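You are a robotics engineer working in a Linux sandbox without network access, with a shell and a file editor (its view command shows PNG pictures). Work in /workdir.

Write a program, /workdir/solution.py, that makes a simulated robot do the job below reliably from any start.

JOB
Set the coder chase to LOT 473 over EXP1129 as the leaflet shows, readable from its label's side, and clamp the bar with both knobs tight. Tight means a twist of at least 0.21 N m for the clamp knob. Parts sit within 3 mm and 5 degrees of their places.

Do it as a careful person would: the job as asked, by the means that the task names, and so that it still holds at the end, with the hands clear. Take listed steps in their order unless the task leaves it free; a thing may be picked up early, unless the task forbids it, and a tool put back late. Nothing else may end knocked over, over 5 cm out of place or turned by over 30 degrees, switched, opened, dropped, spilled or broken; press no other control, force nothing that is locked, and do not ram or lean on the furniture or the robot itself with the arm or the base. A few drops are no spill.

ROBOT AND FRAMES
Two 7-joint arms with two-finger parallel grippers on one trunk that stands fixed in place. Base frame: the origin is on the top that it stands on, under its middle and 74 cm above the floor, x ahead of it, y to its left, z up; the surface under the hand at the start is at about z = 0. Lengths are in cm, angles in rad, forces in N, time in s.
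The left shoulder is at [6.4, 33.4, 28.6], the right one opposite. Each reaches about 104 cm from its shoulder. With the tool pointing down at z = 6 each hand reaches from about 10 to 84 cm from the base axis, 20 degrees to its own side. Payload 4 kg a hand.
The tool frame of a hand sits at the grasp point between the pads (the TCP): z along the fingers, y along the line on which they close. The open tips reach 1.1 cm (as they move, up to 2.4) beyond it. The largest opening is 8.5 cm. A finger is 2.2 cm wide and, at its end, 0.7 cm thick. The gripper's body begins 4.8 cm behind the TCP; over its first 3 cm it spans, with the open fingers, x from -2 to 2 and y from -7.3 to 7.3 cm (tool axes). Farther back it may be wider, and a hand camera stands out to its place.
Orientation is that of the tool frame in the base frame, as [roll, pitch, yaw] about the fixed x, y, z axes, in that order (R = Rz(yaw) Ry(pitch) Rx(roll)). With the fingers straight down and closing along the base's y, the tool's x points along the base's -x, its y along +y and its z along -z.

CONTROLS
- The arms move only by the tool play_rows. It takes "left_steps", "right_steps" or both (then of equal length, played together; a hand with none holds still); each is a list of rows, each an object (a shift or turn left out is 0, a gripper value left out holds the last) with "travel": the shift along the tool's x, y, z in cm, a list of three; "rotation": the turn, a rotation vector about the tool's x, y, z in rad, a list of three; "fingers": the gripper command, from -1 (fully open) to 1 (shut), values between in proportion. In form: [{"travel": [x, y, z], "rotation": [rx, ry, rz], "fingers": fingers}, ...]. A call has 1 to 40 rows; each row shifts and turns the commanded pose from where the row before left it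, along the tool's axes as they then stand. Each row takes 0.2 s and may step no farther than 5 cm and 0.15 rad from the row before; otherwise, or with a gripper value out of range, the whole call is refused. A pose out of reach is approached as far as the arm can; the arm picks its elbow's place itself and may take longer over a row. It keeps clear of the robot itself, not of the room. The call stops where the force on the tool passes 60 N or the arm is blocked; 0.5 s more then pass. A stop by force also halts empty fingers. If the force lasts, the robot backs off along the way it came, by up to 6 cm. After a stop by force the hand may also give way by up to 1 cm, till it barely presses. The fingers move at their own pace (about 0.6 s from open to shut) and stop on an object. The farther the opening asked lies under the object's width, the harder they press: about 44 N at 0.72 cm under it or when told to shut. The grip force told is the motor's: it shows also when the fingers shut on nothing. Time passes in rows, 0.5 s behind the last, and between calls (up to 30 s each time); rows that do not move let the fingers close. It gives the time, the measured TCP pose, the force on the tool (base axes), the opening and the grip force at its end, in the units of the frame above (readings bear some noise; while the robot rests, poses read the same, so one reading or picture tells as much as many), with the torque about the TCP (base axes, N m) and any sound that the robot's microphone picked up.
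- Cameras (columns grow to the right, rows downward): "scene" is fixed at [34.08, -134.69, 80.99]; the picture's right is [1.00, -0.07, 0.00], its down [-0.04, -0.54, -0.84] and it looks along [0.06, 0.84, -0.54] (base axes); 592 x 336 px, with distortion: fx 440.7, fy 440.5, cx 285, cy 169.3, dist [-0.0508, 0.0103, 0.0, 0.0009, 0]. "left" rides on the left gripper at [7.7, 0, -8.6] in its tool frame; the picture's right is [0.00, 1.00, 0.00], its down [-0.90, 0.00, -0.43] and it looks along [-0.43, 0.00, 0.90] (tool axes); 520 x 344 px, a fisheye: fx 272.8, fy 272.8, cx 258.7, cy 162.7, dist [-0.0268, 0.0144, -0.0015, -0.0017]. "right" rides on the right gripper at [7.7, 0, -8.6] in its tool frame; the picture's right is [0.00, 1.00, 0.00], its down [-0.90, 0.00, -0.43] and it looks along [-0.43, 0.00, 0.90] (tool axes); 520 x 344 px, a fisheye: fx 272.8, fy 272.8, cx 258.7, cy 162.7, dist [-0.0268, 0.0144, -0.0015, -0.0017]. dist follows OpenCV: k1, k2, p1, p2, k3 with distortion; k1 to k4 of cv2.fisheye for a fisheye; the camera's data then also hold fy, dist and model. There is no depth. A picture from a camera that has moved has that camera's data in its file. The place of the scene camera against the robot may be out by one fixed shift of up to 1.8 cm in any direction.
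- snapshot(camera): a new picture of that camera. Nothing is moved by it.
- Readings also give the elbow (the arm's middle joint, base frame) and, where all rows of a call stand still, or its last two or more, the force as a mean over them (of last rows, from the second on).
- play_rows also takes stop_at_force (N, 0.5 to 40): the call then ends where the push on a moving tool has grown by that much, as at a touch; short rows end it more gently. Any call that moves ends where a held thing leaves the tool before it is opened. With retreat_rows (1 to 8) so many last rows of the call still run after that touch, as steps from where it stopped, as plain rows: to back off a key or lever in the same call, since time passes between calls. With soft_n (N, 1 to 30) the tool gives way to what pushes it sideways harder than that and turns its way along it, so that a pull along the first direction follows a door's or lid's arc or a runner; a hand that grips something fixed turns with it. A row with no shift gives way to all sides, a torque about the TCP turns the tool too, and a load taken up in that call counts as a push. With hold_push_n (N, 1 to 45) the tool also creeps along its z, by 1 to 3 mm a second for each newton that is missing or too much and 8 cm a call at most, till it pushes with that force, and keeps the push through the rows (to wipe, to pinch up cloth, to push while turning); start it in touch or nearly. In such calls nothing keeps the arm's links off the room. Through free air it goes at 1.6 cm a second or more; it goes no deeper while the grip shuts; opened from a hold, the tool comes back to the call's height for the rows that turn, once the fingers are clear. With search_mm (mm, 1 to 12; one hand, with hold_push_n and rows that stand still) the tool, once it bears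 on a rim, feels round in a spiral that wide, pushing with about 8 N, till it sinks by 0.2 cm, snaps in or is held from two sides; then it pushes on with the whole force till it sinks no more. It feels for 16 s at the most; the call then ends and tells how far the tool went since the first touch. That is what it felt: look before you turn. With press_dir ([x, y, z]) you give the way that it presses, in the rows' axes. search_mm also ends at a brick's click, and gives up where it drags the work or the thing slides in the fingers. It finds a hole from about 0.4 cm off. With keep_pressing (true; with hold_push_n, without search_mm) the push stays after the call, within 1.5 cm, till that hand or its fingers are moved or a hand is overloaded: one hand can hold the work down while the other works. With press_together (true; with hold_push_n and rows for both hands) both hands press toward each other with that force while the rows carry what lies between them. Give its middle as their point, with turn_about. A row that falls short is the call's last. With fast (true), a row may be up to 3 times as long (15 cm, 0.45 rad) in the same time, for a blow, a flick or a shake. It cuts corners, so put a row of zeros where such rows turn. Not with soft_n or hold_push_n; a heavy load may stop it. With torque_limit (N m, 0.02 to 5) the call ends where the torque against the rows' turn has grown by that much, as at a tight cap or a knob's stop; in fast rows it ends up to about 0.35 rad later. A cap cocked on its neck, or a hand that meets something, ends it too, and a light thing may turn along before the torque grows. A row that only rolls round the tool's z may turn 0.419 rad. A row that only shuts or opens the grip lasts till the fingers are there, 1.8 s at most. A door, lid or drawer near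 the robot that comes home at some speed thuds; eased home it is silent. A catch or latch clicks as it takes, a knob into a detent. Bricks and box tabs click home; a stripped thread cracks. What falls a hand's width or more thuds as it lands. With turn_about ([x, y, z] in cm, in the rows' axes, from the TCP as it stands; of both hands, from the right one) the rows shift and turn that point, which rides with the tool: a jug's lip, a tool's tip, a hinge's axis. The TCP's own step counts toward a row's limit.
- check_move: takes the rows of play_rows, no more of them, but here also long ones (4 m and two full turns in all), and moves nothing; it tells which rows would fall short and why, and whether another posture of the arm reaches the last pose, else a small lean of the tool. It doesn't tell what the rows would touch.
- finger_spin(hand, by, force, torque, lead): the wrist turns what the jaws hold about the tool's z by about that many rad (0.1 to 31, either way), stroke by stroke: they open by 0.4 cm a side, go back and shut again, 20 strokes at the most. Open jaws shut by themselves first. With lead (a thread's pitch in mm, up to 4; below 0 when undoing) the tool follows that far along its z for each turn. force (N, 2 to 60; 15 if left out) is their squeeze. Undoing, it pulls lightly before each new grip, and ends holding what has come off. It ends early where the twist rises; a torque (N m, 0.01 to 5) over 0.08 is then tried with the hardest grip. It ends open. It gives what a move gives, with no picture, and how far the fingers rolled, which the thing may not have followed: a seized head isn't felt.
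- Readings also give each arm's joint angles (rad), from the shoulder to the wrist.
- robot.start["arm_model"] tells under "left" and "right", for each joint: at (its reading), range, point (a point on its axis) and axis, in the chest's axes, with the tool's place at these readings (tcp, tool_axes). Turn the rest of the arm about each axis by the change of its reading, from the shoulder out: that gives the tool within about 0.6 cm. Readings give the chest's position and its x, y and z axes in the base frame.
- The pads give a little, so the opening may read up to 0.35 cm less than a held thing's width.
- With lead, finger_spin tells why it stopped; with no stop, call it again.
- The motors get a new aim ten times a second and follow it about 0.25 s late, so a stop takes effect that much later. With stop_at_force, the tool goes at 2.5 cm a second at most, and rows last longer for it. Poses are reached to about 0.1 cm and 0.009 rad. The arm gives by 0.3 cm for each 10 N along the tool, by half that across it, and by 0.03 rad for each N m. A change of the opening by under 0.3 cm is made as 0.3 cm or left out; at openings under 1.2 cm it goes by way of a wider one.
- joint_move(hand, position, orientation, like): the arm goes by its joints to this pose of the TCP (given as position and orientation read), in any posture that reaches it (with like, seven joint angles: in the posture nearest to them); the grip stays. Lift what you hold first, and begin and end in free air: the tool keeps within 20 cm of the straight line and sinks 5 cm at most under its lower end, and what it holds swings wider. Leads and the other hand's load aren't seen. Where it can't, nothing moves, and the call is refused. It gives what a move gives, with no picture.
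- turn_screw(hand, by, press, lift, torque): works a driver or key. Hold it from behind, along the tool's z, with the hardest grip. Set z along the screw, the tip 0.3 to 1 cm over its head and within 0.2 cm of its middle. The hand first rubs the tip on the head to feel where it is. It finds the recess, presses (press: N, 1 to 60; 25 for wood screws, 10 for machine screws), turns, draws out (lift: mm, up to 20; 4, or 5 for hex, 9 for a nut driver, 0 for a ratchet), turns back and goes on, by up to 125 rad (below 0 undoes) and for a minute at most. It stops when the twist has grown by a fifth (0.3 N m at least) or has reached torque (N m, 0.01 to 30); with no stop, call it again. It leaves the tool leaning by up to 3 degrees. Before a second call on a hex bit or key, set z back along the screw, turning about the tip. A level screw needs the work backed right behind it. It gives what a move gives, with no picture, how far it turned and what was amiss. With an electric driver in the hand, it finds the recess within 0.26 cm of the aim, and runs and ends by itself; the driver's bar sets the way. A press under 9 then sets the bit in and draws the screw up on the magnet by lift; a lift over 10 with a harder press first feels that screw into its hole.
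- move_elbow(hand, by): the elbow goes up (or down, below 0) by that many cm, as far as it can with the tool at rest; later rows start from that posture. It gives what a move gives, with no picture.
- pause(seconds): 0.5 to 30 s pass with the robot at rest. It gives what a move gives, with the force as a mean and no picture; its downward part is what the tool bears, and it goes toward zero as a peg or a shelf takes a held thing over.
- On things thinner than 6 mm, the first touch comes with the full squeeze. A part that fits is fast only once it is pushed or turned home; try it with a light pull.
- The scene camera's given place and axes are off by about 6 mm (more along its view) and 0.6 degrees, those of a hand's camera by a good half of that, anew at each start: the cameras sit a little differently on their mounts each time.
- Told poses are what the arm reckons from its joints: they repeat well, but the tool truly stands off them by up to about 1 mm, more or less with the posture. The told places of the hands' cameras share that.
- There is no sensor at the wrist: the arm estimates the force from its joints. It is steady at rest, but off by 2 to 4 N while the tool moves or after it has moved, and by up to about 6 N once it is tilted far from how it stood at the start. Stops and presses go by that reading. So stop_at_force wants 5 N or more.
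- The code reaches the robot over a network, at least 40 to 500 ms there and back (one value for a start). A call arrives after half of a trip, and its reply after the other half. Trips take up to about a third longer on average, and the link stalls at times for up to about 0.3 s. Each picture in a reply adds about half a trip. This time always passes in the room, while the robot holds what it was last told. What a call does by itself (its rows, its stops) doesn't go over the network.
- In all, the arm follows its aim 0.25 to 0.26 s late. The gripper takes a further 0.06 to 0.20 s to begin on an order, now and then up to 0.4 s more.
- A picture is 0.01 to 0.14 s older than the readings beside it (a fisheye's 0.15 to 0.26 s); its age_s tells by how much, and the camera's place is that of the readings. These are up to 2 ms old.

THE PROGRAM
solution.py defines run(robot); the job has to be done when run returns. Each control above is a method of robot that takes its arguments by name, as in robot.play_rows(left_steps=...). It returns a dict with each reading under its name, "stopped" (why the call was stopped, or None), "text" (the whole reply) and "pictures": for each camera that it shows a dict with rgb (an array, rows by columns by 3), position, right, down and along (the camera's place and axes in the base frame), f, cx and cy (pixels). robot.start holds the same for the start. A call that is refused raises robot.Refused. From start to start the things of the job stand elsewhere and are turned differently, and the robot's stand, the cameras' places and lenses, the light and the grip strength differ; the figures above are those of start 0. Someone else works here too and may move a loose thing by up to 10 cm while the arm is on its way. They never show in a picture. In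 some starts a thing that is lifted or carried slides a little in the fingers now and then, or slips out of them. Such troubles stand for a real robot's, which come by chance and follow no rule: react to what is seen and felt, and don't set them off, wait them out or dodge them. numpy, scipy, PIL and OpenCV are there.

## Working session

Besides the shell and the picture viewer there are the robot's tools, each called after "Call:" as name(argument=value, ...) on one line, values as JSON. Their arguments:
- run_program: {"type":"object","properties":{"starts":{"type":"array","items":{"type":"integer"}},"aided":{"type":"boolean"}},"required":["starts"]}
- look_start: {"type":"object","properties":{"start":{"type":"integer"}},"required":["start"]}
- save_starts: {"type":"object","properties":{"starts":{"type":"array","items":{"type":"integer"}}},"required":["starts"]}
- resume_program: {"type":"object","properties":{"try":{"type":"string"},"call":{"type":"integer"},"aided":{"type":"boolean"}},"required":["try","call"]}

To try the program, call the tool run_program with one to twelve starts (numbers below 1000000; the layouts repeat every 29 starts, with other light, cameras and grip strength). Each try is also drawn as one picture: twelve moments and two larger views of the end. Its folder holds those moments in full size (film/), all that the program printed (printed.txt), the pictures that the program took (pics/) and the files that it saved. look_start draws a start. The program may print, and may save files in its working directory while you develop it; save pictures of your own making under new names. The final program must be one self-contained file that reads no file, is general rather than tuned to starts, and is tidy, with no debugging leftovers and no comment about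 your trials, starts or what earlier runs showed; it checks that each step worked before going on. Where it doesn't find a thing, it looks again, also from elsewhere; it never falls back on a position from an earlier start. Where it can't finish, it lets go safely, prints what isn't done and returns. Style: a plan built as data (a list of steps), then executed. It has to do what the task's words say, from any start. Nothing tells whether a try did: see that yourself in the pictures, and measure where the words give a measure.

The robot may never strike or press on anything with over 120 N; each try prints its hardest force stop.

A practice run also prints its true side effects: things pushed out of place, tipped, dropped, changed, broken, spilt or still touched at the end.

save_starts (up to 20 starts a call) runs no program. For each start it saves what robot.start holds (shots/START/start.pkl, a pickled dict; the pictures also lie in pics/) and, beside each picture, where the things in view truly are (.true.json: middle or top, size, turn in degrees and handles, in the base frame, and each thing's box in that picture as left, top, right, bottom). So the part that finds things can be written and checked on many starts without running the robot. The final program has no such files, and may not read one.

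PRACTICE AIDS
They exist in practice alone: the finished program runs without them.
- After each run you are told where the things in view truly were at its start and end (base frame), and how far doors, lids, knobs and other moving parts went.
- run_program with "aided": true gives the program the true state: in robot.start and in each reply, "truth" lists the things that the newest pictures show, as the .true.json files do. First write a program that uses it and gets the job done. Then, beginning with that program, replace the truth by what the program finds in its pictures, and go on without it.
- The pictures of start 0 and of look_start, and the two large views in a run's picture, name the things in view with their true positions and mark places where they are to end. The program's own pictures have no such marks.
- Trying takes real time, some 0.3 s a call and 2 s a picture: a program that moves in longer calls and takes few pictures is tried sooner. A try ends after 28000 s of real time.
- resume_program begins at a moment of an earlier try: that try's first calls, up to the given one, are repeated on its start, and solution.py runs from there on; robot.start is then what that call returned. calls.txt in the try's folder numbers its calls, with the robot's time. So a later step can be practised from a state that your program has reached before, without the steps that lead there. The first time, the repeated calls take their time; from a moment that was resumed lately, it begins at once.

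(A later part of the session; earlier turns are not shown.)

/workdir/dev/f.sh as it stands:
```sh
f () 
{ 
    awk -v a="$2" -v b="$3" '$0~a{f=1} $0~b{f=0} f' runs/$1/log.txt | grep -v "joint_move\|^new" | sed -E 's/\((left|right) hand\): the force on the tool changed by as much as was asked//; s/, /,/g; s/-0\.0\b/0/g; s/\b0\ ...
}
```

Call:
run_program(starts=[110,111,112,113,114,115,117,118,119,121])

```text
start 110: the program ran to its end; ended at 1641 s after 869 calls; force stops 0; side effects: none; picture: runs/034_start110/film.png
truly, at the start (base frame, cm): coder chase middle [36.0, -24.6, 3.4], turned -43.0 degrees; letter l type block middle [28.9, -52.5, 1.9], turned -141.0 degrees; letter o type block middle [33.6, 7.2, 1.9], turned -101.0 degrees; letter t type block middle [65.9, -45.3, 1.9], turned -164.0 degrees; four type block middle [29.5, -1.5, 1.9], turned 52.0 degrees; seven type block middle [23.3, -31.8, 1.9], turned 137.0 degrees; three type block middle [42.6, -11.4, 1.9], turned 59.0 degrees; letter e type block middle [63.8, -32.2, 1.9], turned 50.0 degrees; letter x type block middle [32.2, -7.0, 1.9], turned -34.0 degrees; letter p type block middle [54.0, -32.2, 1.9], turned -108.0 degrees; one type block middle [20.6, 2.3, 1.9], turned -151.0 degrees; one type block middle [51.5, -17.8, 1.9], turned 106.0 degrees; two type block middle [10.9, -19.7, 1.9], turned -84.0 degrees; nine type block middle [26.2, -28.3, 1.9], turned -135.0 degrees; clamp bar middle [43.1, -19.1, 0.5], turned -45.0 degrees; clamp knob middle [23.6, -39.0, 1.0], turned 32.0 degrees
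truly, at the end (base frame, cm): coder chase middle [36.0, -24.6, 3.4], turned -44.0 degrees; letter l type block middle [32.8, -18.1, 2.3], turned -44.0 degrees; letter o type block middle [34.5, -19.7, 2.3], turned -43.0 degrees; letter t type block middle [36.1, -21.2, 2.3], turned -44.0 degrees; four type block middle [39.3, -24.3, 2.3], turned -44.0 degrees; seven type block middle [41.0, -25.9, 2.3], turned -43.0 degrees; three type block middle [42.6, -27.4, 2.3], turned -43.0 degrees; letter e type block middle [29.2, -21.9, 2.3], turned -44.0 degrees; letter x type block middle [30.9, -23.4, 2.3], turned -43.0 degrees; letter p type block middle [32.5, -25.0, 2.3], turned -43.0 degrees; one type block middle [34.2, -26.5, 2.3], turned -44.0 degrees; one type block middle [35.8, -28.1, 2.3], turned -43.0 degrees; two type block middle [37.4, -29.7, 2.3], turned -43.0 degrees; nine type block middle [39.0, -31.2, 2.3], turned -44.0 degrees; clamp bar middle [35.9, -24.6, 4.7], turned -44.0 degrees; clamp knob middle [28.6, -17.6, 6.1], turned 13.0 degrees
set 9 in line 2: the type 9 is not where it was
The chase is set and clamped.

start 111: the program ran to its end; ended at 1516 s after 901 calls; force stops 0; side effects: none; picture: runs/034_start111/film.png
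truly, at the start (base frame, cm): coder chase middle [13.9, 2.6, 3.4], turned 86.0 degrees; letter l type block middle [28.3, -10.7, 1.9], turned 14.0 degrees; letter o type block middle [29.8, 16.4, 1.9], turned 35.0 degrees; letter t type block middle [38.2, -21.0, 1.9], turned 21.0 degrees; four type block middle [33.3, 35.7, 1.9], turned -81.0 degrees; seven type block middle [36.0, -30.2, 1.9], turned -13.0 degrees; three type block middle [12.1, 26.1, 1.9], turned -109.0 degrees; letter e type block middle [7.7, -14.9, 1.9], turned 101.0 degrees; letter x type block middle [4.6, 16.1, 1.9], turned -165.0 degrees; letter p type block middle [12.5, -16.2, 1.9], turned -61.0 degrees; one type block middle [24.3, 7.9, 1.9], turned -45.0 degrees; one type block middle [30.0, -34.3, 1.9], turned 27.0 degrees; two type block middle [37.7, 30.6, 1.9], turned -178.0 degrees; nine type block middle [1.7, -14.4, 1.9], turned -97.0 degrees; clamp bar middle [36.8, 5.4, 0.5], turned 77.0 degrees; clamp knob middle [44.7, 24.9, 1.0], turned -149.0 degrees
truly, at the end (base frame, cm): coder chase middle [13.9, 2.6, 3.4], turned 86.0 degrees; letter l type block middle [10.9, -3.9, 2.3], turned 86.0 degrees; letter o type block middle [11.0, -1.7, 2.3], turned 86.0 degrees; letter t type block middle [11.2, 0.6, 2.3], turned 86.0 degrees; four type block middle [11.4, 5.1, 2.3], turned 87.0 degrees; seven type block middle [11.6, 7.3, 2.3], turned 86.0 degrees; three type block middle [11.8, 9.6, 2.3], turned 87.0 degrees; letter e type block middle [16.0, -4.3, 2.3], turned 86.0 degrees; letter x type block middle [16.2, -2.0, 2.3], turned 86.0 degrees; letter p type block middle [16.3, 0.2, 2.3], turned 87.0 degrees; one type block middle [16.6, 4.7, 2.3], turned 86.0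 degrees; one type block middle [16.5, 2.5, 2.3], turned 85.0 degrees; two type block middle [16.8, 7.0, 2.3], turned 86.0 degrees; nine type block middle [16.9, 9.2, 2.3], turned 86.0 degrees; clamp bar middle [13.8, 2.6, 4.7], turned 86.0 degrees; clamp knob middle [13.2, -7.6, 6.1], turned 118.0 degrees
set 3 in line 1: the type 3 was not gripped
The chase is set and clamped.

start 112: the program ran to its end; ended at 777 s after 311 calls; force stops 0; side effects: none; picture: runs/034_start112/film.png
truly, at the start (base frame, cm): coder chase middle [32.9, -26.1, 3.4], turned -45.0 degrees; letter l type block middle [67.3, -40.9, 1.9], turned -32.0 degrees; letter o type block middle [27.4, 9.4, 1.9], turned -57.0 degrees; letter t type block middle [58.0, -59.2, 1.9], turned -111.0 degrees; four type block middle [20.8, -28.7, 1.9], turned 163.0 degrees; seven type block middle [65.5, -31.7, 1.9], turned 43.0 degrees; three type block middle [34.4, -42.4, 1.9], turned 175.0 degrees; letter e type block middle [49.9, -15.6, 1.9], turned 43.0 degrees; letter x type block middle [33.0, -9.0, 1.9], turned -145.0 degrees; letter p type block middle [58.2, -26.5, 1.9], turned -51.0 degrees; one type block middle [27.8, 3.5, 1.9], turned -129.0 degrees; one type block middle [33.1, -51.2, 1.9], turned -172.0 degrees; two type block middle [3.4, -17.8, 1.9], turned -95.0 degrees; nine type block middle [68.4, -56.0, 1.9], turned 5.0 degrees; clamp bar middle [43.6, -19.6, 0.5], turned -45.0 degrees; clamp knob middle [28.2, -3.4, 1.0], turned 175.0 degrees
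truly, at the end (base frame, cm): coder chase middle [32.9, -26.1, 3.4], turned -45.0 degrees; letter l type block middle [30.0, -19.5, 2.3], turned -45.0 degrees; letter o type block middle [31.6, -21.1, 2.3], turned -45.0 degrees; letter t type block middle [59.4, -58.9, 1.3], turned -88.0 degrees; four type block middle [20.8, -28.7, 1.9], turned 163.0 degrees; seven type block middle [65.5, -31.7, 1.9], turned 43.0 degrees; three type block middle [34.4, -42.4, 1.9], turned 175.0 degrees; letter e type block middle [49.9, -15.6, 1.9], turned 43.0 degrees; letter x type block middle [33.0, -9.0, 1.9], turned -145.0 degrees; letter p type block middle [58.2, -26.5, 1.9], turned -51.0 degrees; one type block middle [33.1, -51.2, 1.9], turned -172.0 degrees; two type block middle [3.4, -17.8, 1.9], turned -95.0 degrees; nine type block middle [68.4, -56.0, 1.9], turned 5.0 degrees; clamp bar middle [43.6, -19.6, 0.5], turned -45.0 degrees; clamp knob middle [28.2, -3.4, 1.0], turned 175.0 degrees; clamp knob middle [62.5, -37.4, 1.0], turned -132.0 degrees
set T in line 1: the type T was not gripped
set T in line 1: the fallen block was not gripped
set T in line 1: the fallen block was not gripped
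set T in line 1: the fallen block was not gripped
set T in line 1: the fallen block was not gripped
set T in line 1: the fallen block was not gripped
set T in line 1: the fallen block was not gripped
set T in line 1: the fallen block was not gripped
Not done: set T in line 1; set 4 in line 1; set 7 in line 1; set 3 in line 1; set E in line 2; set X in line 2; set P in line 2; set 1 in line 2; set 1 in line 2; set 2 in line 2; set 9 in line 2; lay the bar over the studs; put a knob on the left stud; put a knob on the right stud; tighten the left knob; tighten the right knob; clear the hands

start 113: the program ran to its end; ended at 1393 s after 800 calls; force stops 0; side effects: none; picture: runs/034_start113/film.png
truly, at the start (base frame, cm): coder chase middle [35.4, -25.6, 3.4], turned -44.0 degrees; letter l type block middle [64.1, -39.8, 1.9], turned -55.0 degrees; letter o type block middle [29.5, 4.8, 1.9], turned -146.0 degrees; letter t type block middle [32.5, -41.8, 1.9], turned 80.0 degrees; four type block middle [23.3, 11.5, 1.9], turned 86.0 degrees; seven type block middle [23.1, -27.3, 1.9], turned -99.0 degrees; three type block middle [26.6, 1.4, 1.9], turned 64.0 degrees; letter e type block middle [65.4, -27.1, 1.9], turned 157.0 degrees; letter x type block middle [8.6, -22.0, 1.9], turned 45.0 degrees; letter p type block middle [56.6, -61.5, 1.9], turned 140.0 degrees; one type block middle [1.3, -11.2, 1.9], turned -93.0 degrees; one type block middle [31.5, -56.0, 1.9], turned -57.0 degrees; two type block middle [29.0, -3.2, 1.9], turned -129.0 degrees; nine type block middle [65.7, -49.3, 1.9], turned -134.0 degrees; clamp bar middle [43.6, -14.8, 0.5], turned 115.0 degrees; clamp knob middle [15.3, -24.2, 1.0], turned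 120.0 degrees
truly, at the end (base frame, cm): coder chase middle [35.4, -25.5, 3.4], turned -44.0 degrees; letter l type block middle [32.3, -18.9, 2.3], turned -44.0 degrees; letter o type block middle [33.9, -20.5, 2.3], turned -44.0 degrees; letter t type block middle [35.5, -22.1, 2.3], turned -43.0 degrees; four type block middle [38.8, -25.2, 2.3], turned -43.0 degrees; seven type block middle [40.5, -26.8, 2.3], turned -43.0 degrees; three type block middle [42.1, -28.3, 2.3], turned -44.0 degrees; letter e type block middle [28.7, -22.7, 2.3], turned -44.0 degrees; letter x type block middle [30.3, -24.3, 2.3], turned -44.0 degrees; letter p type block middle [31.9, -25.9, 2.3], turned -44.0 degrees; one type block middle [35.2, -29.0, 2.3], turned -44.0 degrees; one type block middle [33.6, -27.4, 2.3], turned -44.0 degrees; two type block middle [36.8, -30.6, 2.3], turned -44.0 degrees; nine type block middle [38.5, -32.1, 2.3], turned -44.0 degrees; clamp bar middle [35.4, -25.5, 4.7], turned 136.0 degrees; clamp knob middle [28.0, -18.5, 6.1], turned 115.0 degrees
set T in line 1: the type T was not gripped
set T in line 1: the type T is not where it was
put a knob on the left stud: the knob has to be taken in another way
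The chase is set and clamped.

start 114: the program ran to its end; ended at 1616 s after 805 calls; force stops 0; side effects: none; picture: runs/034_start114/film.png
truly, at the start (base frame, cm): coder chase middle [36.4, -24.8, 3.4], turned -47.0 degrees; letter l type block middle [37.1, -40.4, 1.9], turned -44.0 degrees; letter t type block middle [53.0, -58.4, 1.9], turned 87.0 degrees; four type block middle [40.8, -5.5, 1.9], turned 66.0 degrees; seven type block middle [24.3, -26.0, 1.9], turned 100.0 degrees; three type block middle [29.7, -2.5, 1.9], turned 158.0 degrees; letter e type block middle [56.8, -25.9, 1.9], turned -94.0 degrees; letter x type block middle [28.5, 3.6, 1.9], turned -148.0 degrees; letter p type block middle [48.0, -15.8, 1.9], turned -61.0 degrees; one type block middle [6.9, -5.1, 1.9], turned -108.0 degrees; one type block middle [59.7, -56.3, 1.9], turned -51.0 degrees; two type block middle [14.3, 2.8, 1.9], turned -127.0 degrees; nine type block middle [28.3, -50.0, 1.9], turned 169.0 degrees; clamp bar middle [43.1, -19.1, 0.5], turned -45.0 degrees; clamp knob middle [21.3, 2.5, 1.0], turned -90.0 degrees; clamp knob middle [65.1, -31.2, 1.0], turned 155.0 degrees
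truly, at the end (base frame, cm): coder chase middle [36.4, -24.7, 3.4], turned -47.0 degrees; letter o type block middle [35.3, -19.7, 2.3], turned -47.0 degrees; letter t type block middle [36.7, -21.3, 2.3], turned -47.0 degrees; four type block middle [39.8, -24.7, 2.3], turned -47.0 degrees; seven type block middle [41.4, -26.3, 2.3], turned -47.0 degrees; three type block middle [42.9, -28.0, 2.3], turned -47.0 degrees; letter e type block middle [29.9, -21.6, 2.3], turned -47.0 degrees; letter x type block middle [31.4, -23.2, 2.3], turned -47.0 degrees; letter p type block middle [33.0, -24.9, 2.3], turned -47.0 degrees; one type block middle [34.5, -26.6, 2.3], turned -47.0 degrees; one type block middle [36.0, -28.1, 2.3], turned -47.0 degrees; two type block middle [37.5, -29.8, 2.3], turned -47.0 degrees; nine type block middle [39.0, -31.5, 2.3], turned -47.0 degrees; clamp bar middle [36.4, -24.8, 4.7], turned -47.0 degrees; clamp knob middle [29.4, -17.3, 6.1], turned -160.0 degrees; clamp knob middle [43.3, -32.2, 6.1], turned 150.0 degrees
set 1 in line 2: the type 1 has to be taken in another way
The chase is set and clamped.

start 115: the program ran to its end; ended at 1620 s after 928 calls; force stops 0; side effects: none; picture: runs/034_start115/film.png
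truly, at the start (base frame, cm): coder chase middle [28.2, 24.6, 3.4], turned -136.0 degrees; letter l type block middle [16.2, 37.2, 1.9], turned 36.0 degrees; letter o type block middle [26.1, 47.1, 1.9], turned -87.0 degrees; letter t type block middle [23.6, 34.5, 1.9], turned -132.0 degrees; four type block middle [55.7, 30.3, 1.9], turned -11.0 degrees; seven type block middle [-4.2, 19.9, 1.9], turned -43.0 degrees; three type block middle [60.4, 48.1, 1.9], turned 176.0 degrees; letter e type block middle [20.8, 2.8, 1.9], turned 95.0 degrees; letter x type block middle [48.1, 23.1, 1.9], turned 144.0 degrees; letter p type block middle [0.1, 16.3, 1.9], turned -172.0 degrees; one type block middle [35.4, 45.6, 1.9], turned -163.0 degrees; one type block middle [44.8, 19.4, 1.9], turned -126.0 degrees; two type block middle [35.9, 59.2, 1.9], turned 52.0 degrees; nine type block middle [9.7, -6.3, 1.9], turned -15.0 degrees; clamp bar middle [36.0, 19.6, 0.5], turned -134.0 degrees; clamp knob middle [27.4, 58.8, 1.0], turned 147.0 degrees
truly, at the end (base frame, cm): coder chase middle [28.2, 24.6, 3.4], turned -136.0 degrees; letter l type block middle [34.9, 27.4, 2.3], turned -137.0 degrees; letter o type block middle [33.2, 25.8, 2.3], turned -137.0 degrees; letter t type block middle [31.6, 24.3, 2.3], turned -136.0 degrees; four type block middle [28.3, 21.2, 2.3], turned -136.0 degrees; seven type block middle [26.7, 19.7, 2.3], turned -136.0 degrees; three type block middle [25.1, 18.1, 2.3], turned -136.0 degrees; letter e type block middle [31.3, 31.2, 2.3], turned -136.0 degrees; letter x type block middle [29.7, 29.6, 2.3], turned -136.0 degrees; letter p type block middle [28.0, 28.0, 2.3], turned -136.0 degrees; one type block middle [24.8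, 25.0, 2.3], turned -137.0 degrees; one type block middle [26.4, 26.5, 2.3], turned -136.0 degrees; two type block middle [23.1, 23.4, 2.3], turned -137.0 degrees; nine type block middle [21.5, 21.8, 2.3], turned -137.0 degrees; clamp bar middle [28.2, 24.6, 4.7], turned -136.0 degrees; clamp knob middle [20.8, 17.6, 6.1], turned 12.0 degrees
set 3 in line 1: the type 3 was not gripped
The chase is set and clamped.

start 117: the program ran to its end; ended at 1447 s after 875 calls; force stops 0; side effects: none; picture: runs/034_start117/film.png
truly, at the start (base frame, cm): coder chase middle [21.5, 1.0, 3.4], turned -90.0 degrees; letter l type block middle [36.4, -12.1, 1.9], turned -36.0 degrees; letter o type block middle [7.7, 6.2, 1.9], turned -155.0 degrees; letter t type block middle [19.5, -37.6, 1.9], turned -172.0 degrees; four type block middle [31.8, 23.7, 1.9], turned 1.0 degrees; seven type block middle [9.5, -15.7, 1.9], turned -140.0 degrees; three type block middle [40.4, 26.8, 1.9], turned -175.0 degrees; letter e type block middle [10.5, -25.1, 1.9], turned 154.0 degrees; letter x type block middle [0.5, 17.4, 1.9], turned -37.0 degrees; letter p type block middle [35.0, -32.9, 1.9], turned 152.0 degrees; one type block middle [32.7, 37.0, 1.9], turned -81.0 degrees; one type block middle [29.2, -35.5, 1.9], turned 51.0 degrees; two type block middle [8.3, 22.2, 1.9], turned -65.0 degrees; nine type block middle [1.3, -24.5, 1.9], turned 96.0 degrees; clamp bar middle [34.6, 6.9, 0.5], turned -83.0 degrees; clamp knob middle [11.5, -6.6, 1.0], turned -76.0 degrees
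truly, at the end (base frame, cm): coder chase middle [21.5, 1.0, 3.4], turned -90.0 degrees; letter l type block middle [24.1, 7.7, 2.3], turned -90.0 degrees; letter o type block middle [24.1, 5.6, 2.3], turned -90.0 degrees; letter t type block middle [24.1, 3.3, 2.3], turned -90.0 degrees; four type block middle [24.2, -1.2, 2.3], turned -90.0 degrees; seven type block middle [24.1, -3.4, 2.3], turned -90.0 degrees; three type block middle [24.1, -5.7, 2.3], turned -90.0 degrees; letter e type block middle [18.9, 7.8, 2.3], turned -90.0 degrees; letter x type block middle [18.9, 5.5, 2.3], turned -90.0 degrees; letter p type block middle [18.9, 3.3, 2.3], turned -90.0 degrees; one type block middle [19.0, -1.2, 2.3], turned -90.0 degrees; one type block middle [18.9, 1.0, 2.3], turned -90.0 degrees; two type block middle [19.0, -3.5, 2.3], turned -90.0 degrees; nine type block middle [19.0, -5.7, 2.3], turned -90.0 degrees; clamp bar middle [21.6, 1.0, 4.7], turned -90.0 degrees; clamp knob middle [21.5, 11.2, 6.1], turned -69.0 degrees
set P in line 2: the type P was not gripped
The chase is set and clamped.

start 118: the program ran to its end; ended at 1445 s after 777 calls; force stops 0; side effects: none; picture: runs/034_start118/film.png
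truly, at the start (base frame, cm): coder chase middle [38.7, -26.4, 3.4], turned -54.0 degrees; letter l type block middle [66.8, -39.7, 1.9], turned 143.0 degrees; letter o type block middle [57.2, -21.6, 1.9], turned -26.0 degrees; letter t type block middle [40.9, -48.6, 1.9], turned -77.0 degrees; four type block middle [24.8, -33.5, 1.9], turned 18.0 degrees; seven type block middle [35.2, -39.3, 1.9], turned 176.0 degrees; three type block middle [5.7, -19.2, 1.9], turned 28.0 degrees; letter e type block middle [63.3, -36.4, 1.9], turned -44.0 degrees; letter x type block middle [20.4, -38.6, 1.9], turned -51.0 degrees; letter p type block middle [64.6, -28.1, 1.9], turned -110.0 degrees; one type block middle [48.3, -11.7, 1.9], turned -50.0 degrees; one type block middle [49.8, -55.5, 1.9], turned 151.0 degrees; two type block middle [26.2, 0.1, 1.9], turned -161.0 degrees; nine type block middle [37.6, -58.9, 1.9], turned -66.0 degrees; clamp bar middle [46.9, -19.0, 0.5], turned -46.0 degrees; clamp knob middle [38.2, -4.9, 1.0], turned -69.0 degrees
truly, at the end (base frame, cm): coder chase middle [38.7, -26.4, 3.4], turned -54.0 degrees; letter l type block middle [36.8, -19.4, 2.3], turned -54.0 degrees; letter o type block middle [38.1, -21.2, 2.3], turned -54.0 degrees; letter t type block middle [39.4, -23.1, 2.3], turned -54.0 degrees; four type block middle [42.1, -26.7, 2.3], turned -54.0 degrees; seven type block middle [43.4, -28.5, 2.3], turned -54.0 degrees; three type block middle [44.7, -30.3, 2.3], turned -54.0 degrees; letter e type block middle [32.6, -22.4, 2.3], turned -54.0 degrees; letter x type block middle [33.9, -24.2, 2.3], turned -55.0 degrees; letter p type block middle [35.2, -26.1, 2.3], turned -54.0 degrees; one type block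 middle [37.8, -29.7, 2.3], turned -54.0 degrees; one type block middle [36.5, -27.9, 2.3], turned -54.0 degrees; two type block middle [39.1, -31.6, 2.3], turned -54.0 degrees; nine type block middle [40.5, -33.4, 2.3], turned -54.0 degrees; clamp bar middle [38.7, -26.4, 4.7], turned -54.0 degrees; clamp knob middle [44.6, -34.7, 6.1], turned -161.0 degrees
The chase is set and clamped.

start 119: the program ran to its end; ended at 1643 s after 819 calls; force stops 0; side effects: none; picture: runs/034_start119/film.png
truly, at the start (base frame, cm): coder chase middle [35.7, -26.5, 3.4], turned -45.0 degrees; letter l type block middle [66.5, -45.2, 1.9], turned -151.0 degrees; letter o type block middle [33.5, -2.2, 1.9], turned -105.0 degrees; letter t type block middle [24.8, -42.5, 1.9], turned 47.0 degrees; four type block middle [18.7, -25.3, 1.9], turned -152.0 degrees; seven type block middle [34.4, -52.9, 1.9], turned -31.0 degrees; three type block middle [27.0, -2.6, 1.9], turned 11.0 degrees; letter e type block middle [70.7, -39.1, 1.9], turned 98.0 degrees; letter x type block middle [24.2, 1.7, 1.9], turned 87.0 degrees; letter p type block middle [55.4, -56.2, 1.9], turned -119.0 degrees; one type block middle [35.8, 7.4, 1.9], turned 164.0 degrees; one type block middle [33.8, -45.5, 1.9], turned -143.0 degrees; two type block middle [15.2, 4.7, 1.9], turned 54.0 degrees; nine type block middle [59.2, -37.3, 1.9], turned -115.0 degrees; clamp bar middle [50.3, -23.7, 0.5], turned 121.0 degrees; clamp knob middle [40.2, -11.2, 1.0], turned 94.0 degrees
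truly, at the end (base frame, cm): coder chase middle [35.7, -26.5, 3.4], turned -45.0 degrees; letter l type block middle [32.8, -19.9, 2.3], turned -45.0 degrees; letter o type block middle [34.4, -21.5, 2.3], turned -45.0 degrees; letter t type block middle [35.9, -23.1, 2.3], turned -45.0 degrees; four type block middle [39.1, -26.3, 2.3], turned -45.0 degrees; seven type block middle [40.7, -27.9, 2.3], turned -45.0 degrees; three type block middle [42.4, -29.5, 2.3], turned -45.0 degrees; letter e type block middle [29.1, -23.6, 2.3], turned -45.0 degrees; letter x type block middle [30.7, -25.2, 2.3], turned -45.0 degrees; letter p type block middle [32.3, -26.8, 2.3], turned -45.0 degrees; one type block middle [35.5, -30.0, 2.3], turned -45.0 degrees; one type block middle [33.9, -28.4, 2.3], turned -45.0 degrees; two type block middle [37.1, -31.6, 2.3], turned -45.0 degrees; nine type block middle [38.7, -33.2, 2.3], turned -45.0 degrees; clamp bar middle [35.8, -26.5, 4.7], turned 135.0 degrees; clamp knob middle [28.5, -19.3, 6.1], turned 48.0 degrees
set X in line 2: the type X was not gripped
The chase is set and clamped.

start 121: the program ran to its end; ended at 1457 s after 855 calls; force stops 0; side effects: none; picture: runs/034_start121/film.png
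truly, at the start (base frame, cm): coder chase middle [28.8, -31.7, 3.4], turned -12.0 degrees; letter l type block middle [58.6, -38.2, 1.9], turned -23.0 degrees; letter o type block middle [31.4, 5.8, 1.9], turned -39.0 degrees; letter t type block middle [39.7, -47.9, 1.9], turned -151.0 degrees; four type block middle [41.3, -11.3, 1.9], turned -47.0 degrees; seven type block middle [28.9, -56.5, 1.9], turned -42.0 degrees; three type block middle [8.9, -24.1, 1.9], turned 139.0 degrees; letter e type block middle [59.1, -56.6, 1.9], turned -16.0 degrees; letter x type block middle [13.1, 2.4, 1.9], turned -164.0 degrees; letter p type block middle [71.6, -42.3, 1.9], turned 30.0 degrees; one type block middle [33.7, -14.4, 1.9], turned -54.0 degrees; one type block middle [71.9, -35.3, 1.9], turned -114.0 degrees; two type block middle [32.6, -6.4, 1.9], turned -141.0 degrees; nine type block middle [43.5, -40.1, 1.9], turned 91.0 degrees; clamp bar middle [51.3, -23.9, 0.5], turned -28.0 degrees; clamp knob middle [24.6, 5.1, 1.0], turned -85.0 degrees
truly, at the end (base frame, cm): coder chase middle [28.8, -31.7, 3.4], turned -12.0 degrees; letter l type block middle [22.8, -27.7, 2.3], turned -13.0 degrees; letter o type block middle [25.0, -28.1, 2.3], turned -13.0 degrees; letter t type block middle [27.2, -28.7, 2.3], turned -13.0 degrees; four type block middle [31.6, -29.7, 2.3], turned -12.0 degrees; seven type block middle [33.8, -30.1, 2.3], turned -12.0 degrees; three type block middle [36.0, -30.6, 2.3], turned -12.0 degrees; letter e type block middle [21.7, -32.8, 2.3], turned -13.0 degrees; letter x type block middle [23.9, -33.2, 2.3], turned -12.0 degrees; letter p type block middle [26.1, -33.8, 2.3], turned -13.0 degrees; one type block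 middle [28.3, -34.2, 2.3], turned -12.0 degrees; one type block middle [30.5, -34.7, 2.3], turned -13.0 degrees; two type block middle [32.7, -35.2, 2.3], turned -13.0 degrees; nine type block middle [34.9, -35.6, 2.3], turned -13.0 degrees; clamp bar middle [28.9, -31.7, 4.7], turned -13.0 degrees; clamp knob middle [38.8, -33.9, 6.1], turned 174.0 degrees
The chase is set and clamped.
```

```bash
cd /workdir; . dev/f.sh; f 034_start112 "===== 3 " "===== 4 " 75; cat tmp/v2.py
```

```text
===== 3 set T in line 1 281.4 call 121
# 125 snap right
take right the type T [-0.097,-0.003,0,0,0,0.563] [58.04,-59.045,3.8,-110.71] 0.954 4.8 [0.25,0,1.199,180.0,0,0]
feel [-0.016,-0.045,-0.031,-0.034,0,0.215] [-1.1,-1.2,1.2]
gripped 0 22.6
# 130 snap right
  fit type T 0
held [0,0,0,0,0,0] True
forget the type T [58.04,-59.045,3.8,-110.71]
TROUBLE the type T was not gripped
# 136 snap right
  silhouette [58.024,-51.959] [0.86,0.856,0.856,0.856,0.859,0.859,0.725,0.725,0.725]
# 138 snap right
# 140 snap right
# 142 snap right
  silhouette [58.024,-51.959] [0.664,0.663,0.664,0.766,0.782,0.78,0.792,0.84,0.84,0.678,0.678,0.678]
examined 0.84 [59.035,-50.903,1.0] [0.816,0.578,0]
forget the fallen block [59.035,-50.903,1.0,35.3]
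take right the fallen block [0,0,0,0,0,0] [59.035,-50.903,1.0,35.3] 0.84 5.8 [-2.014,-1.1,-1.9,-80.509,47.757,-47.757]
feel [0.047,0.046,0.025,0.242,0.229,0.065] [1.2,-1.6,1.9]
gripped 4.29 30.3
# 150 snap right
held [0.089,-0.012,0.01,-0.21,0.196,0.227] False
forget the fallen block [59.035,-50.903,1.0,35.3]
TROUBLE the fallen block was not gripped
# 156 snap right
  silhouette [58.189,-52.076] [0.843,0.882,0.884,0.857,0.86,0.859,0.691,0.691,0.691]
# 158 snap right
# 160 snap right
# 163 snap right
  silhouette [58.189,-52.076] [0.654,0.653,0.654,0.759,0.768,0.769,0.798,0.852,0.847,0.664,0.665,0.664]
examined 0.852 [58.994,-50.849,1.0] [0.775,0.632,0]
forget the fallen block [58.994,-50.849,1.0,39.184]
take right the fallen block [0,0,0,0,0,0] [58.994,-50.849,1.0,39.184] 0.852 5.8 [-2.014,-1.1,-1.9,53.265,89.794,89.794]
feel [-0.064,0.012,-0.03,0.16,-0.458,0.085] [-0.2,-0.5,0.7]
gripped 4.33 31.1
# 171 snap right
held [0.052,0.04,-0.042,0.031,-0.168,0.48] False
forget the fallen block [58.994,-50.849,1.0,39.184]
TROUBLE the fallen block was not gripped
# 177 snap right
  silhouette [58.028,-51.968] [0.804,0.832,0.833,0.833,0.851,0.854,0.682,0.683,0.682]
# 179 snap right
# 182 snap right
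# 185 snap right
  silhouette [58.028,-51.968] [0.7,0.698,0.7,0.749,0.784,0.787,0.795,0.846,0.846,0.667,0.664,0.667]
examined 0.846 [59.044,-50.809,1.0] [0.806,0.591,0]
forget the fallen block [59.044,-50.809,1.0,36.249]
take right the fallen block [0,0,0,0,0,0] [59.044,-50.809,1.0,36.249] 0.846 5.8 [-2.014,-1.1,-1.9,-80.509,47.757,-47.757]
feel [0.001,0.002,0.005,0.319,-0.172,-0.107] [0.2,0.3,2.1]
gripped 4.29 30.6
# 192 snap right
held [0.102,-0.016,-0.058,-0.038,0.373,-0.106] False
forget the fallen block [59.044,-50.809,1.0,36.249]
TROUBLE the fallen block was not gripped
# 198 snap right
  silhouette [58.345,-52.001] [0.854,0.869,0.868,0.871,0.87,0.805,0.694,0.695,0.694]
# 200 snap right
# 202 snap right
# 205 snap right
  silhouette [58.345,-52.001] [0.632,0.632,0.632,0.746,0.734,0.735,0.803,0.826,0.825,0.644,0.646,0.644]
examined 0.826 [59.181,-50.765,1.0] [0.811,0.586,0]
forget the fallen block [59.181,-50.765,1.0,35.839]
take right the fallen block [0,0,0,0,0,0] [59.181,-50.765,1.0,35.839] 0.826 5.8 [-2.014,-1.1,-1.9,53.265,89.794,89.794]
feel [-0.011,-0.027,0.033,0.274,-0.229,-0.337] [0.4,-0.9,0.7]
gripped 4.21 30.8
# 213 snap right
held [0.057,-0.026,-0.051,0.363,-0.185,-0.086] False
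forget the fallen block [59.181,-50.765,1.0,35.839]
TROUBLE the fallen block was not gripped
# 219 snap right
  silhouette [58.315,-51.838] [0.798,0.805,0.805,0.83,0.834,0.835,0.678,0.675,0.678]
# 221 snap right
# 224 snap right
# 226 snap right
exec(open('/workdir/dev/load.py').read())
# crop round the grip
ims=[]
for a in sys.argv[1:]:
    r,ns=a.split(':');st,rec=load_rec(r)
    for n in map(int,ns.split(',')):
        while rec[n-1][0]!='snapshot': n+=1
        im=list(unpack(rec[n-1][2])['pictures'].values())[0]['rgb'][110:290,170:350,::-1].copy()
        im=cv2.resize(im,None,fx=2,fy=2,interpolation=cv2.INTER_CUBIC);cv2.putText(im,f'{r[-2:]}:{n}',(4,14),0,.5,(0,255,255),1);ims.append(im)
while len(ims)%4: ims.append(ims[0]*0)
cv2.imwrite('/workdir/tmp/a.png',np.vstack([np.hstack(ims[i:i+4]) for i in range(0,len(ims),4)]))
```

```bash
cd /workdir; python3 tmp/v2.py 034_start112:125,130,138,140,142,150,171,192; cp tmp/a.png tmp/b.png; cat tmp/v.py; python3 tmp/v.py 034_start112:125,130,138,142;  . dev/f.sh; f 034_start112 "===== 3 " "===== 4 " 200 | grep "examined\|^take\|^gripped" | tail -9
```

```text
exec(open('/workdir/dev/load.py').read())
# tmp/v.py run:n,n,n ...
ims=[]
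for a in sys.argv[1:]:
    r,ns=a.split(':');st,rec=load_rec(r)
    for n in map(int,ns.split(',')):
        while rec[n-1][0]!='snapshot': n+=1
        im=cv2.resize(list(unpack(rec[n-1][2])['pictures'].values())[0]['rgb'][...,::-1].copy(),(416,275),interpolation=cv2.INTER_AREA);cv2.putText(im,f'{r[-2:]}:{n}',(4,14),0,.5,(0,255,255),1);ims.append(im)
while len(ims)%3: ims.append(ims[0]*0)
cv2.imwrite('/workdir/tmp/a.png',np.vstack([np.hstack(ims[i:i+3]) for i in range(0,len(ims),3)]))
examined 0.809 [59.306,-50.68,1.0] [0.751,0.661,0]
take right the fallen block [0,0,0,0,0,0] [59.306,-50.68,1.0,41.364] 0.809 5.8 [-2.295,0,-1.9,-69.282,69.282,-69.282]
gripped 4.29 30.7
examined 0.807 [56.292,-52.45,1.0] [-0.948,-0.319,0]
take right the fallen block [0,0,0,0,0,0] [56.292,-52.45,1.0,-161.409] 0.807 4.4 [-2.014,1.1,-1.9,-53.265,89.794,-89.794]
gripped 3.98 30.7
examined 0.79 [57.203,-59.011,1.0] [-0.999,-0.044,0]
take right the fallen block [0,0,0,0,0,0] [57.203,-59.011,1.0,-177.492] 0.79 4.8 [-1.775,0,1.009,0,134.736,0]
gripped 2.03 31.4
```

View /workdir/tmp/b.png

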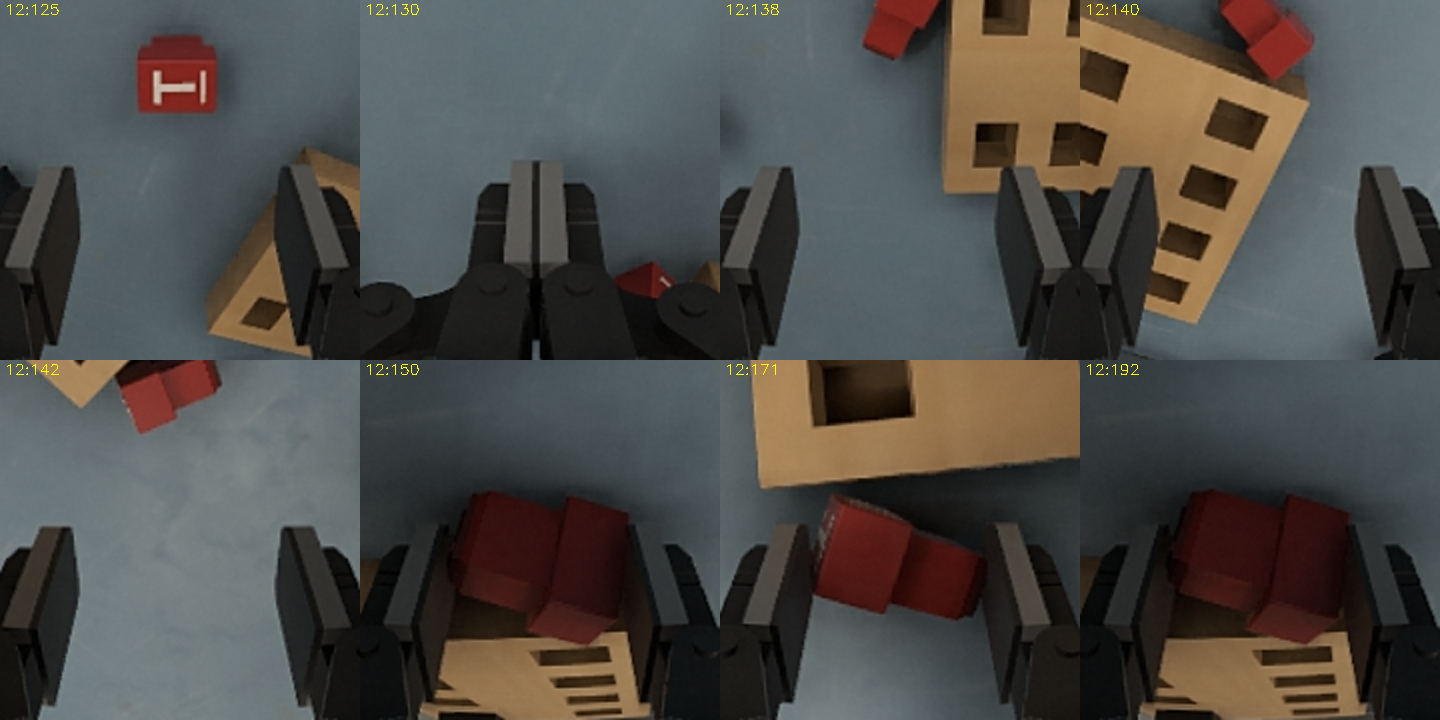

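View /workdir/tmp/a.png

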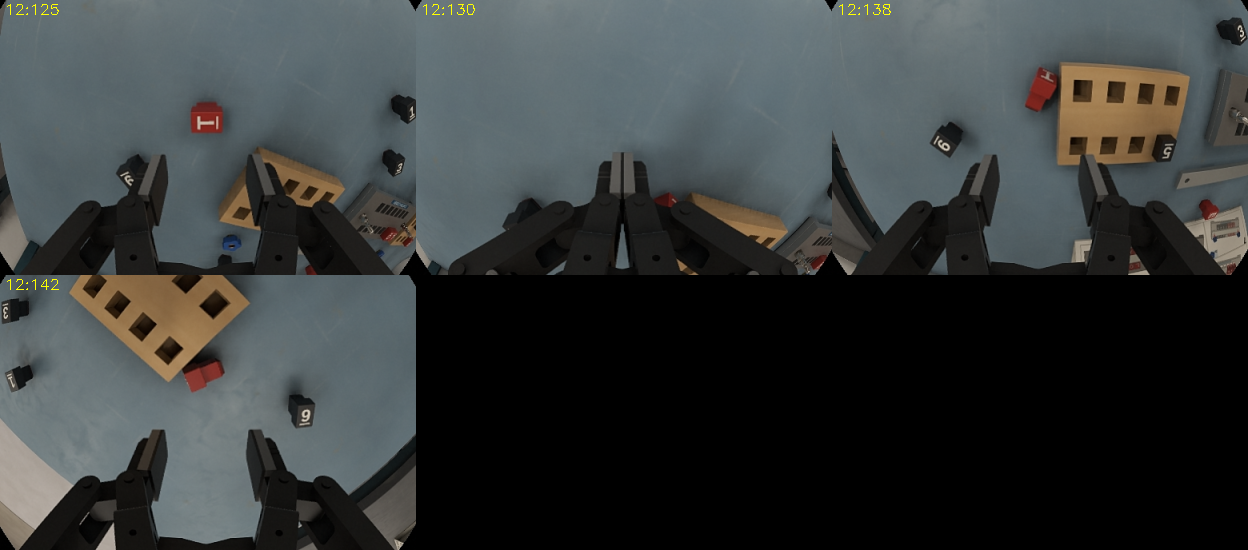

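```bash
cd /workdir; cat tmp/fal.py; grep -h "examined" runs/0{29,3}*/log.txt | wc -l; grep -l "examined" runs/0{29,3}*/log.txt | tr '\n' ' '
```

```text
exec(open('/workdir/dev/load.py').read())
ROOMS=pickle.load(open('/workdir/tmp/rooms.pkl','rb'))
ims=[]
for a in sys.argv[1:]:
    r,ns,xy=a.split(':');P=rec_pics(r);n0=int(r.split('start')[1])%29;spot=np.array([*map(float,xy.split(',')),1.4]);pics=[]
    known=[box(t,(-7.9,-5.7,-.4),(7.9,5.7,2.7)) for t in ROOMS[n0][1]]+[s for t in truth(n0) if 'type' not in t['name'] for s in Part(t['name'].split()[-1],tpose(t)).solids()]
    for n in map(int,ns.split(',')):
        while n not in P: n+=1
        p=P[n];p.blockers+=leaflet_solids(ROOMS[n0][0]);pics.append(p)
        for l in open(f'/workdir/runs/{r}/log.txt'):
            if l.startswith('mount '+p.name): v=eval(l[l.index('['):l.index(']')+1]);p.pose=p.told@frame(v[:3],np.radians(v[3:]))
    t0=time.time();f=fit_silhouettes(pics,spot,known,(UPRIGHT['type'],*LYING,ON_ITS_HEAD));print(r,round(f.match,2),(f.pose@frame((0,0,-1.9)))[:3,3],f.pose[:3,2],round(time.time()-t0,1))
    for p in pics:
        pts,blot,seen=blot_at(p,spot,known);cov=silhouette(f.pose,p.eye,pts)
        ims.append(np.vstack([p.at(p.rgb,pts)[...,::-1]*1.5,np.dstack([blot*255,cov*255,~seen*120])]).clip(0,255).astype(np.uint8))
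while len(ims)%7: ims.append(ims[0]*0)
cv2.imwrite('/workdir/tmp/a.png',np.vstack([np.hstack(ims[i:i+7]) for i in range(0,len(ims),7)]))
28
runs/029_start62/log.txt runs/029_start67/log.txt runs/030_start73/log.txt runs/031_start102/log.txt runs/031_start80/log.txt runs/031_start91/log.txt runs/034_start110/log.txt runs/034_start111/log.txt runs/034_start112/log.txt runs/034_start115/log.txt runs/034_start119/log.txt 
```

```bash
cd /workdir; for r in 029_start62 029_start67 031_start102 031_start80 031_start91 034_start110 034_start111 034_start115 034_start119; do echo $r; awk '/ snap /{n[3]=n[2];n[2]=n[1];n[1]=$2} /^examined/{print n[3]","n[2]","n[1], $0; e=1} /^gripped/{if(e)print "    ",$0; e=0} /^take.*fallen/{print "    grip",$(NF-5),$(NF-4),$(NF-3),$(NF-2),$(NF-1),$NF}' runs/$r/log.txt | sed 's/, /,/g'; done
```

```text
029_start62
179,181,183 examined 0.89 [54.176,-55.295,1.0] [0.726,0.687,0.0]
    grip [-1.658,-0.0,-4.37,68.566,0.0,166.429]
     gripped 2.01 35.9
205,207,210 examined 0.858 [54.645,-60.816,1.0] [0.73,0.684,0.0]
    grip [1.775,-0.0,1.009,-0.0,-134.736,-0.0]
     gripped 2.81 35.8
029_start67
172,174,178 examined 0.858 [4.309,18.609,0.0] [-0.0,-0.0,-1.0]
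    grip [-1.658,-0.0,-4.37,68.566,0.0,166.429]
     gripped 2.04 40.2
201,203,205 examined 0.907 [-5.844,12.977,1.0] [-1.0,0.002,0.0]
    grip [-1.571,0.0,1.193,169.696,0.0,60.028]
     gripped 2.79 39.8
031_start102
389,392,397 examined 1.0 [25.366,-23.055,3.8] [0.0,0.0,1.0]
405,409,413 examined 0.872 [7.207,-22.924,0.0] [0.0,-0.0,-1.0]
    grip [0.0,1.796,-2.559,35.008,35.008,-84.973]
     gripped 2.05 38.9
440,443,453 examined 0.802 [-6.005,-20.078,1.4] [-1.0,-0.017,0.0]
    grip [0.0,1.603,1.232,104.763,-104.763,37.058]
     gripped 2.05 39.1
031_start80
229,232,235 examined 0.856 [2.361,-8.552,1.0] [0.847,0.531,0.0]
    grip [-1.658,0.0,-4.37,0.0,44.782,-0.0]
     gripped 2.01 30.8
265,268,275 examined 0.782 [1.09,-14.022,1.0] [1.0,0.001,0.0]
    grip [1.775,0.0,1.009,166.139,-0.0,-69.265]
     gripped 2.81 30.5
031_start91
100,102,104 examined 0.808 [35.658,-57.551,1.0] [-0.96,0.28,0.0]
    grip [-2.499,0.0,-0.748,127.33,0.0,127.229]
     gripped 2.04 42.1
120,123,125 examined 0.807 [35.705,-57.526,1.4] [-0.96,0.279,0.0]
    grip [0.0,2.549,-0.748,69.316,69.316,-69.26]
     gripped 2.04 42.5
146,149,152 examined 0.86 [33.783,-60.477,1.4] [-0.697,-0.717,0.0]
    grip [-0.0,-1.811,1.044,-100.667,-100.667,-41.969]
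     gripped 2.08 41.5
034_start110
362,364,366 examined 0.852 [23.372,-31.934,1.0] [-0.608,-0.794,0.0]
    grip [-1.658,-0.0,-4.37,68.566,0.0,166.429]
     gripped 2.0 26.8
398,401,403 examined 0.838 [21.378,-30.623,1.0] [0.692,-0.722,0.0]
    grip [1.775,-0.0,1.009,-0.0,-134.736,-0.0]
     gripped 2.81 26.5
034_start111
199,201,204 examined 0.829 [5.259,23.468,1.4] [-0.099,0.995,0.0]
    grip [0.0,1.796,-2.559,35.008,-35.008,84.973]
     gripped 2.09 32.9
231,234,245 examined 0.794 [-5.088,23.63,1.4] [-0.669,0.743,0.0]
    grip [0.0,1.811,1.044,100.667,-100.667,41.969]
     gripped 2.09 32.7
034_start115
229,231,233 examined 0.846 [70.908,46.991,1.0] [0.999,-0.054,0.0]
    grip [-2.499,0.0,-0.748,127.33,0.0,127.229]
     gripped 2.8 39.9
255,257,260 examined 0.819 [69.737,44.732,1.0] [-0.698,-0.716,0.0]
    grip [1.775,0.0,1.009,166.139,-0.0,-69.265]
     gripped 2.8 40.0
034_start119
241,247,249 examined 0.801 [24.28,-1.534,1.0] [0.195,0.981,0.0]
    grip [-1.775,0.0,1.009,166.139,0.0,69.265]
     gripped 2.83 27.0
```

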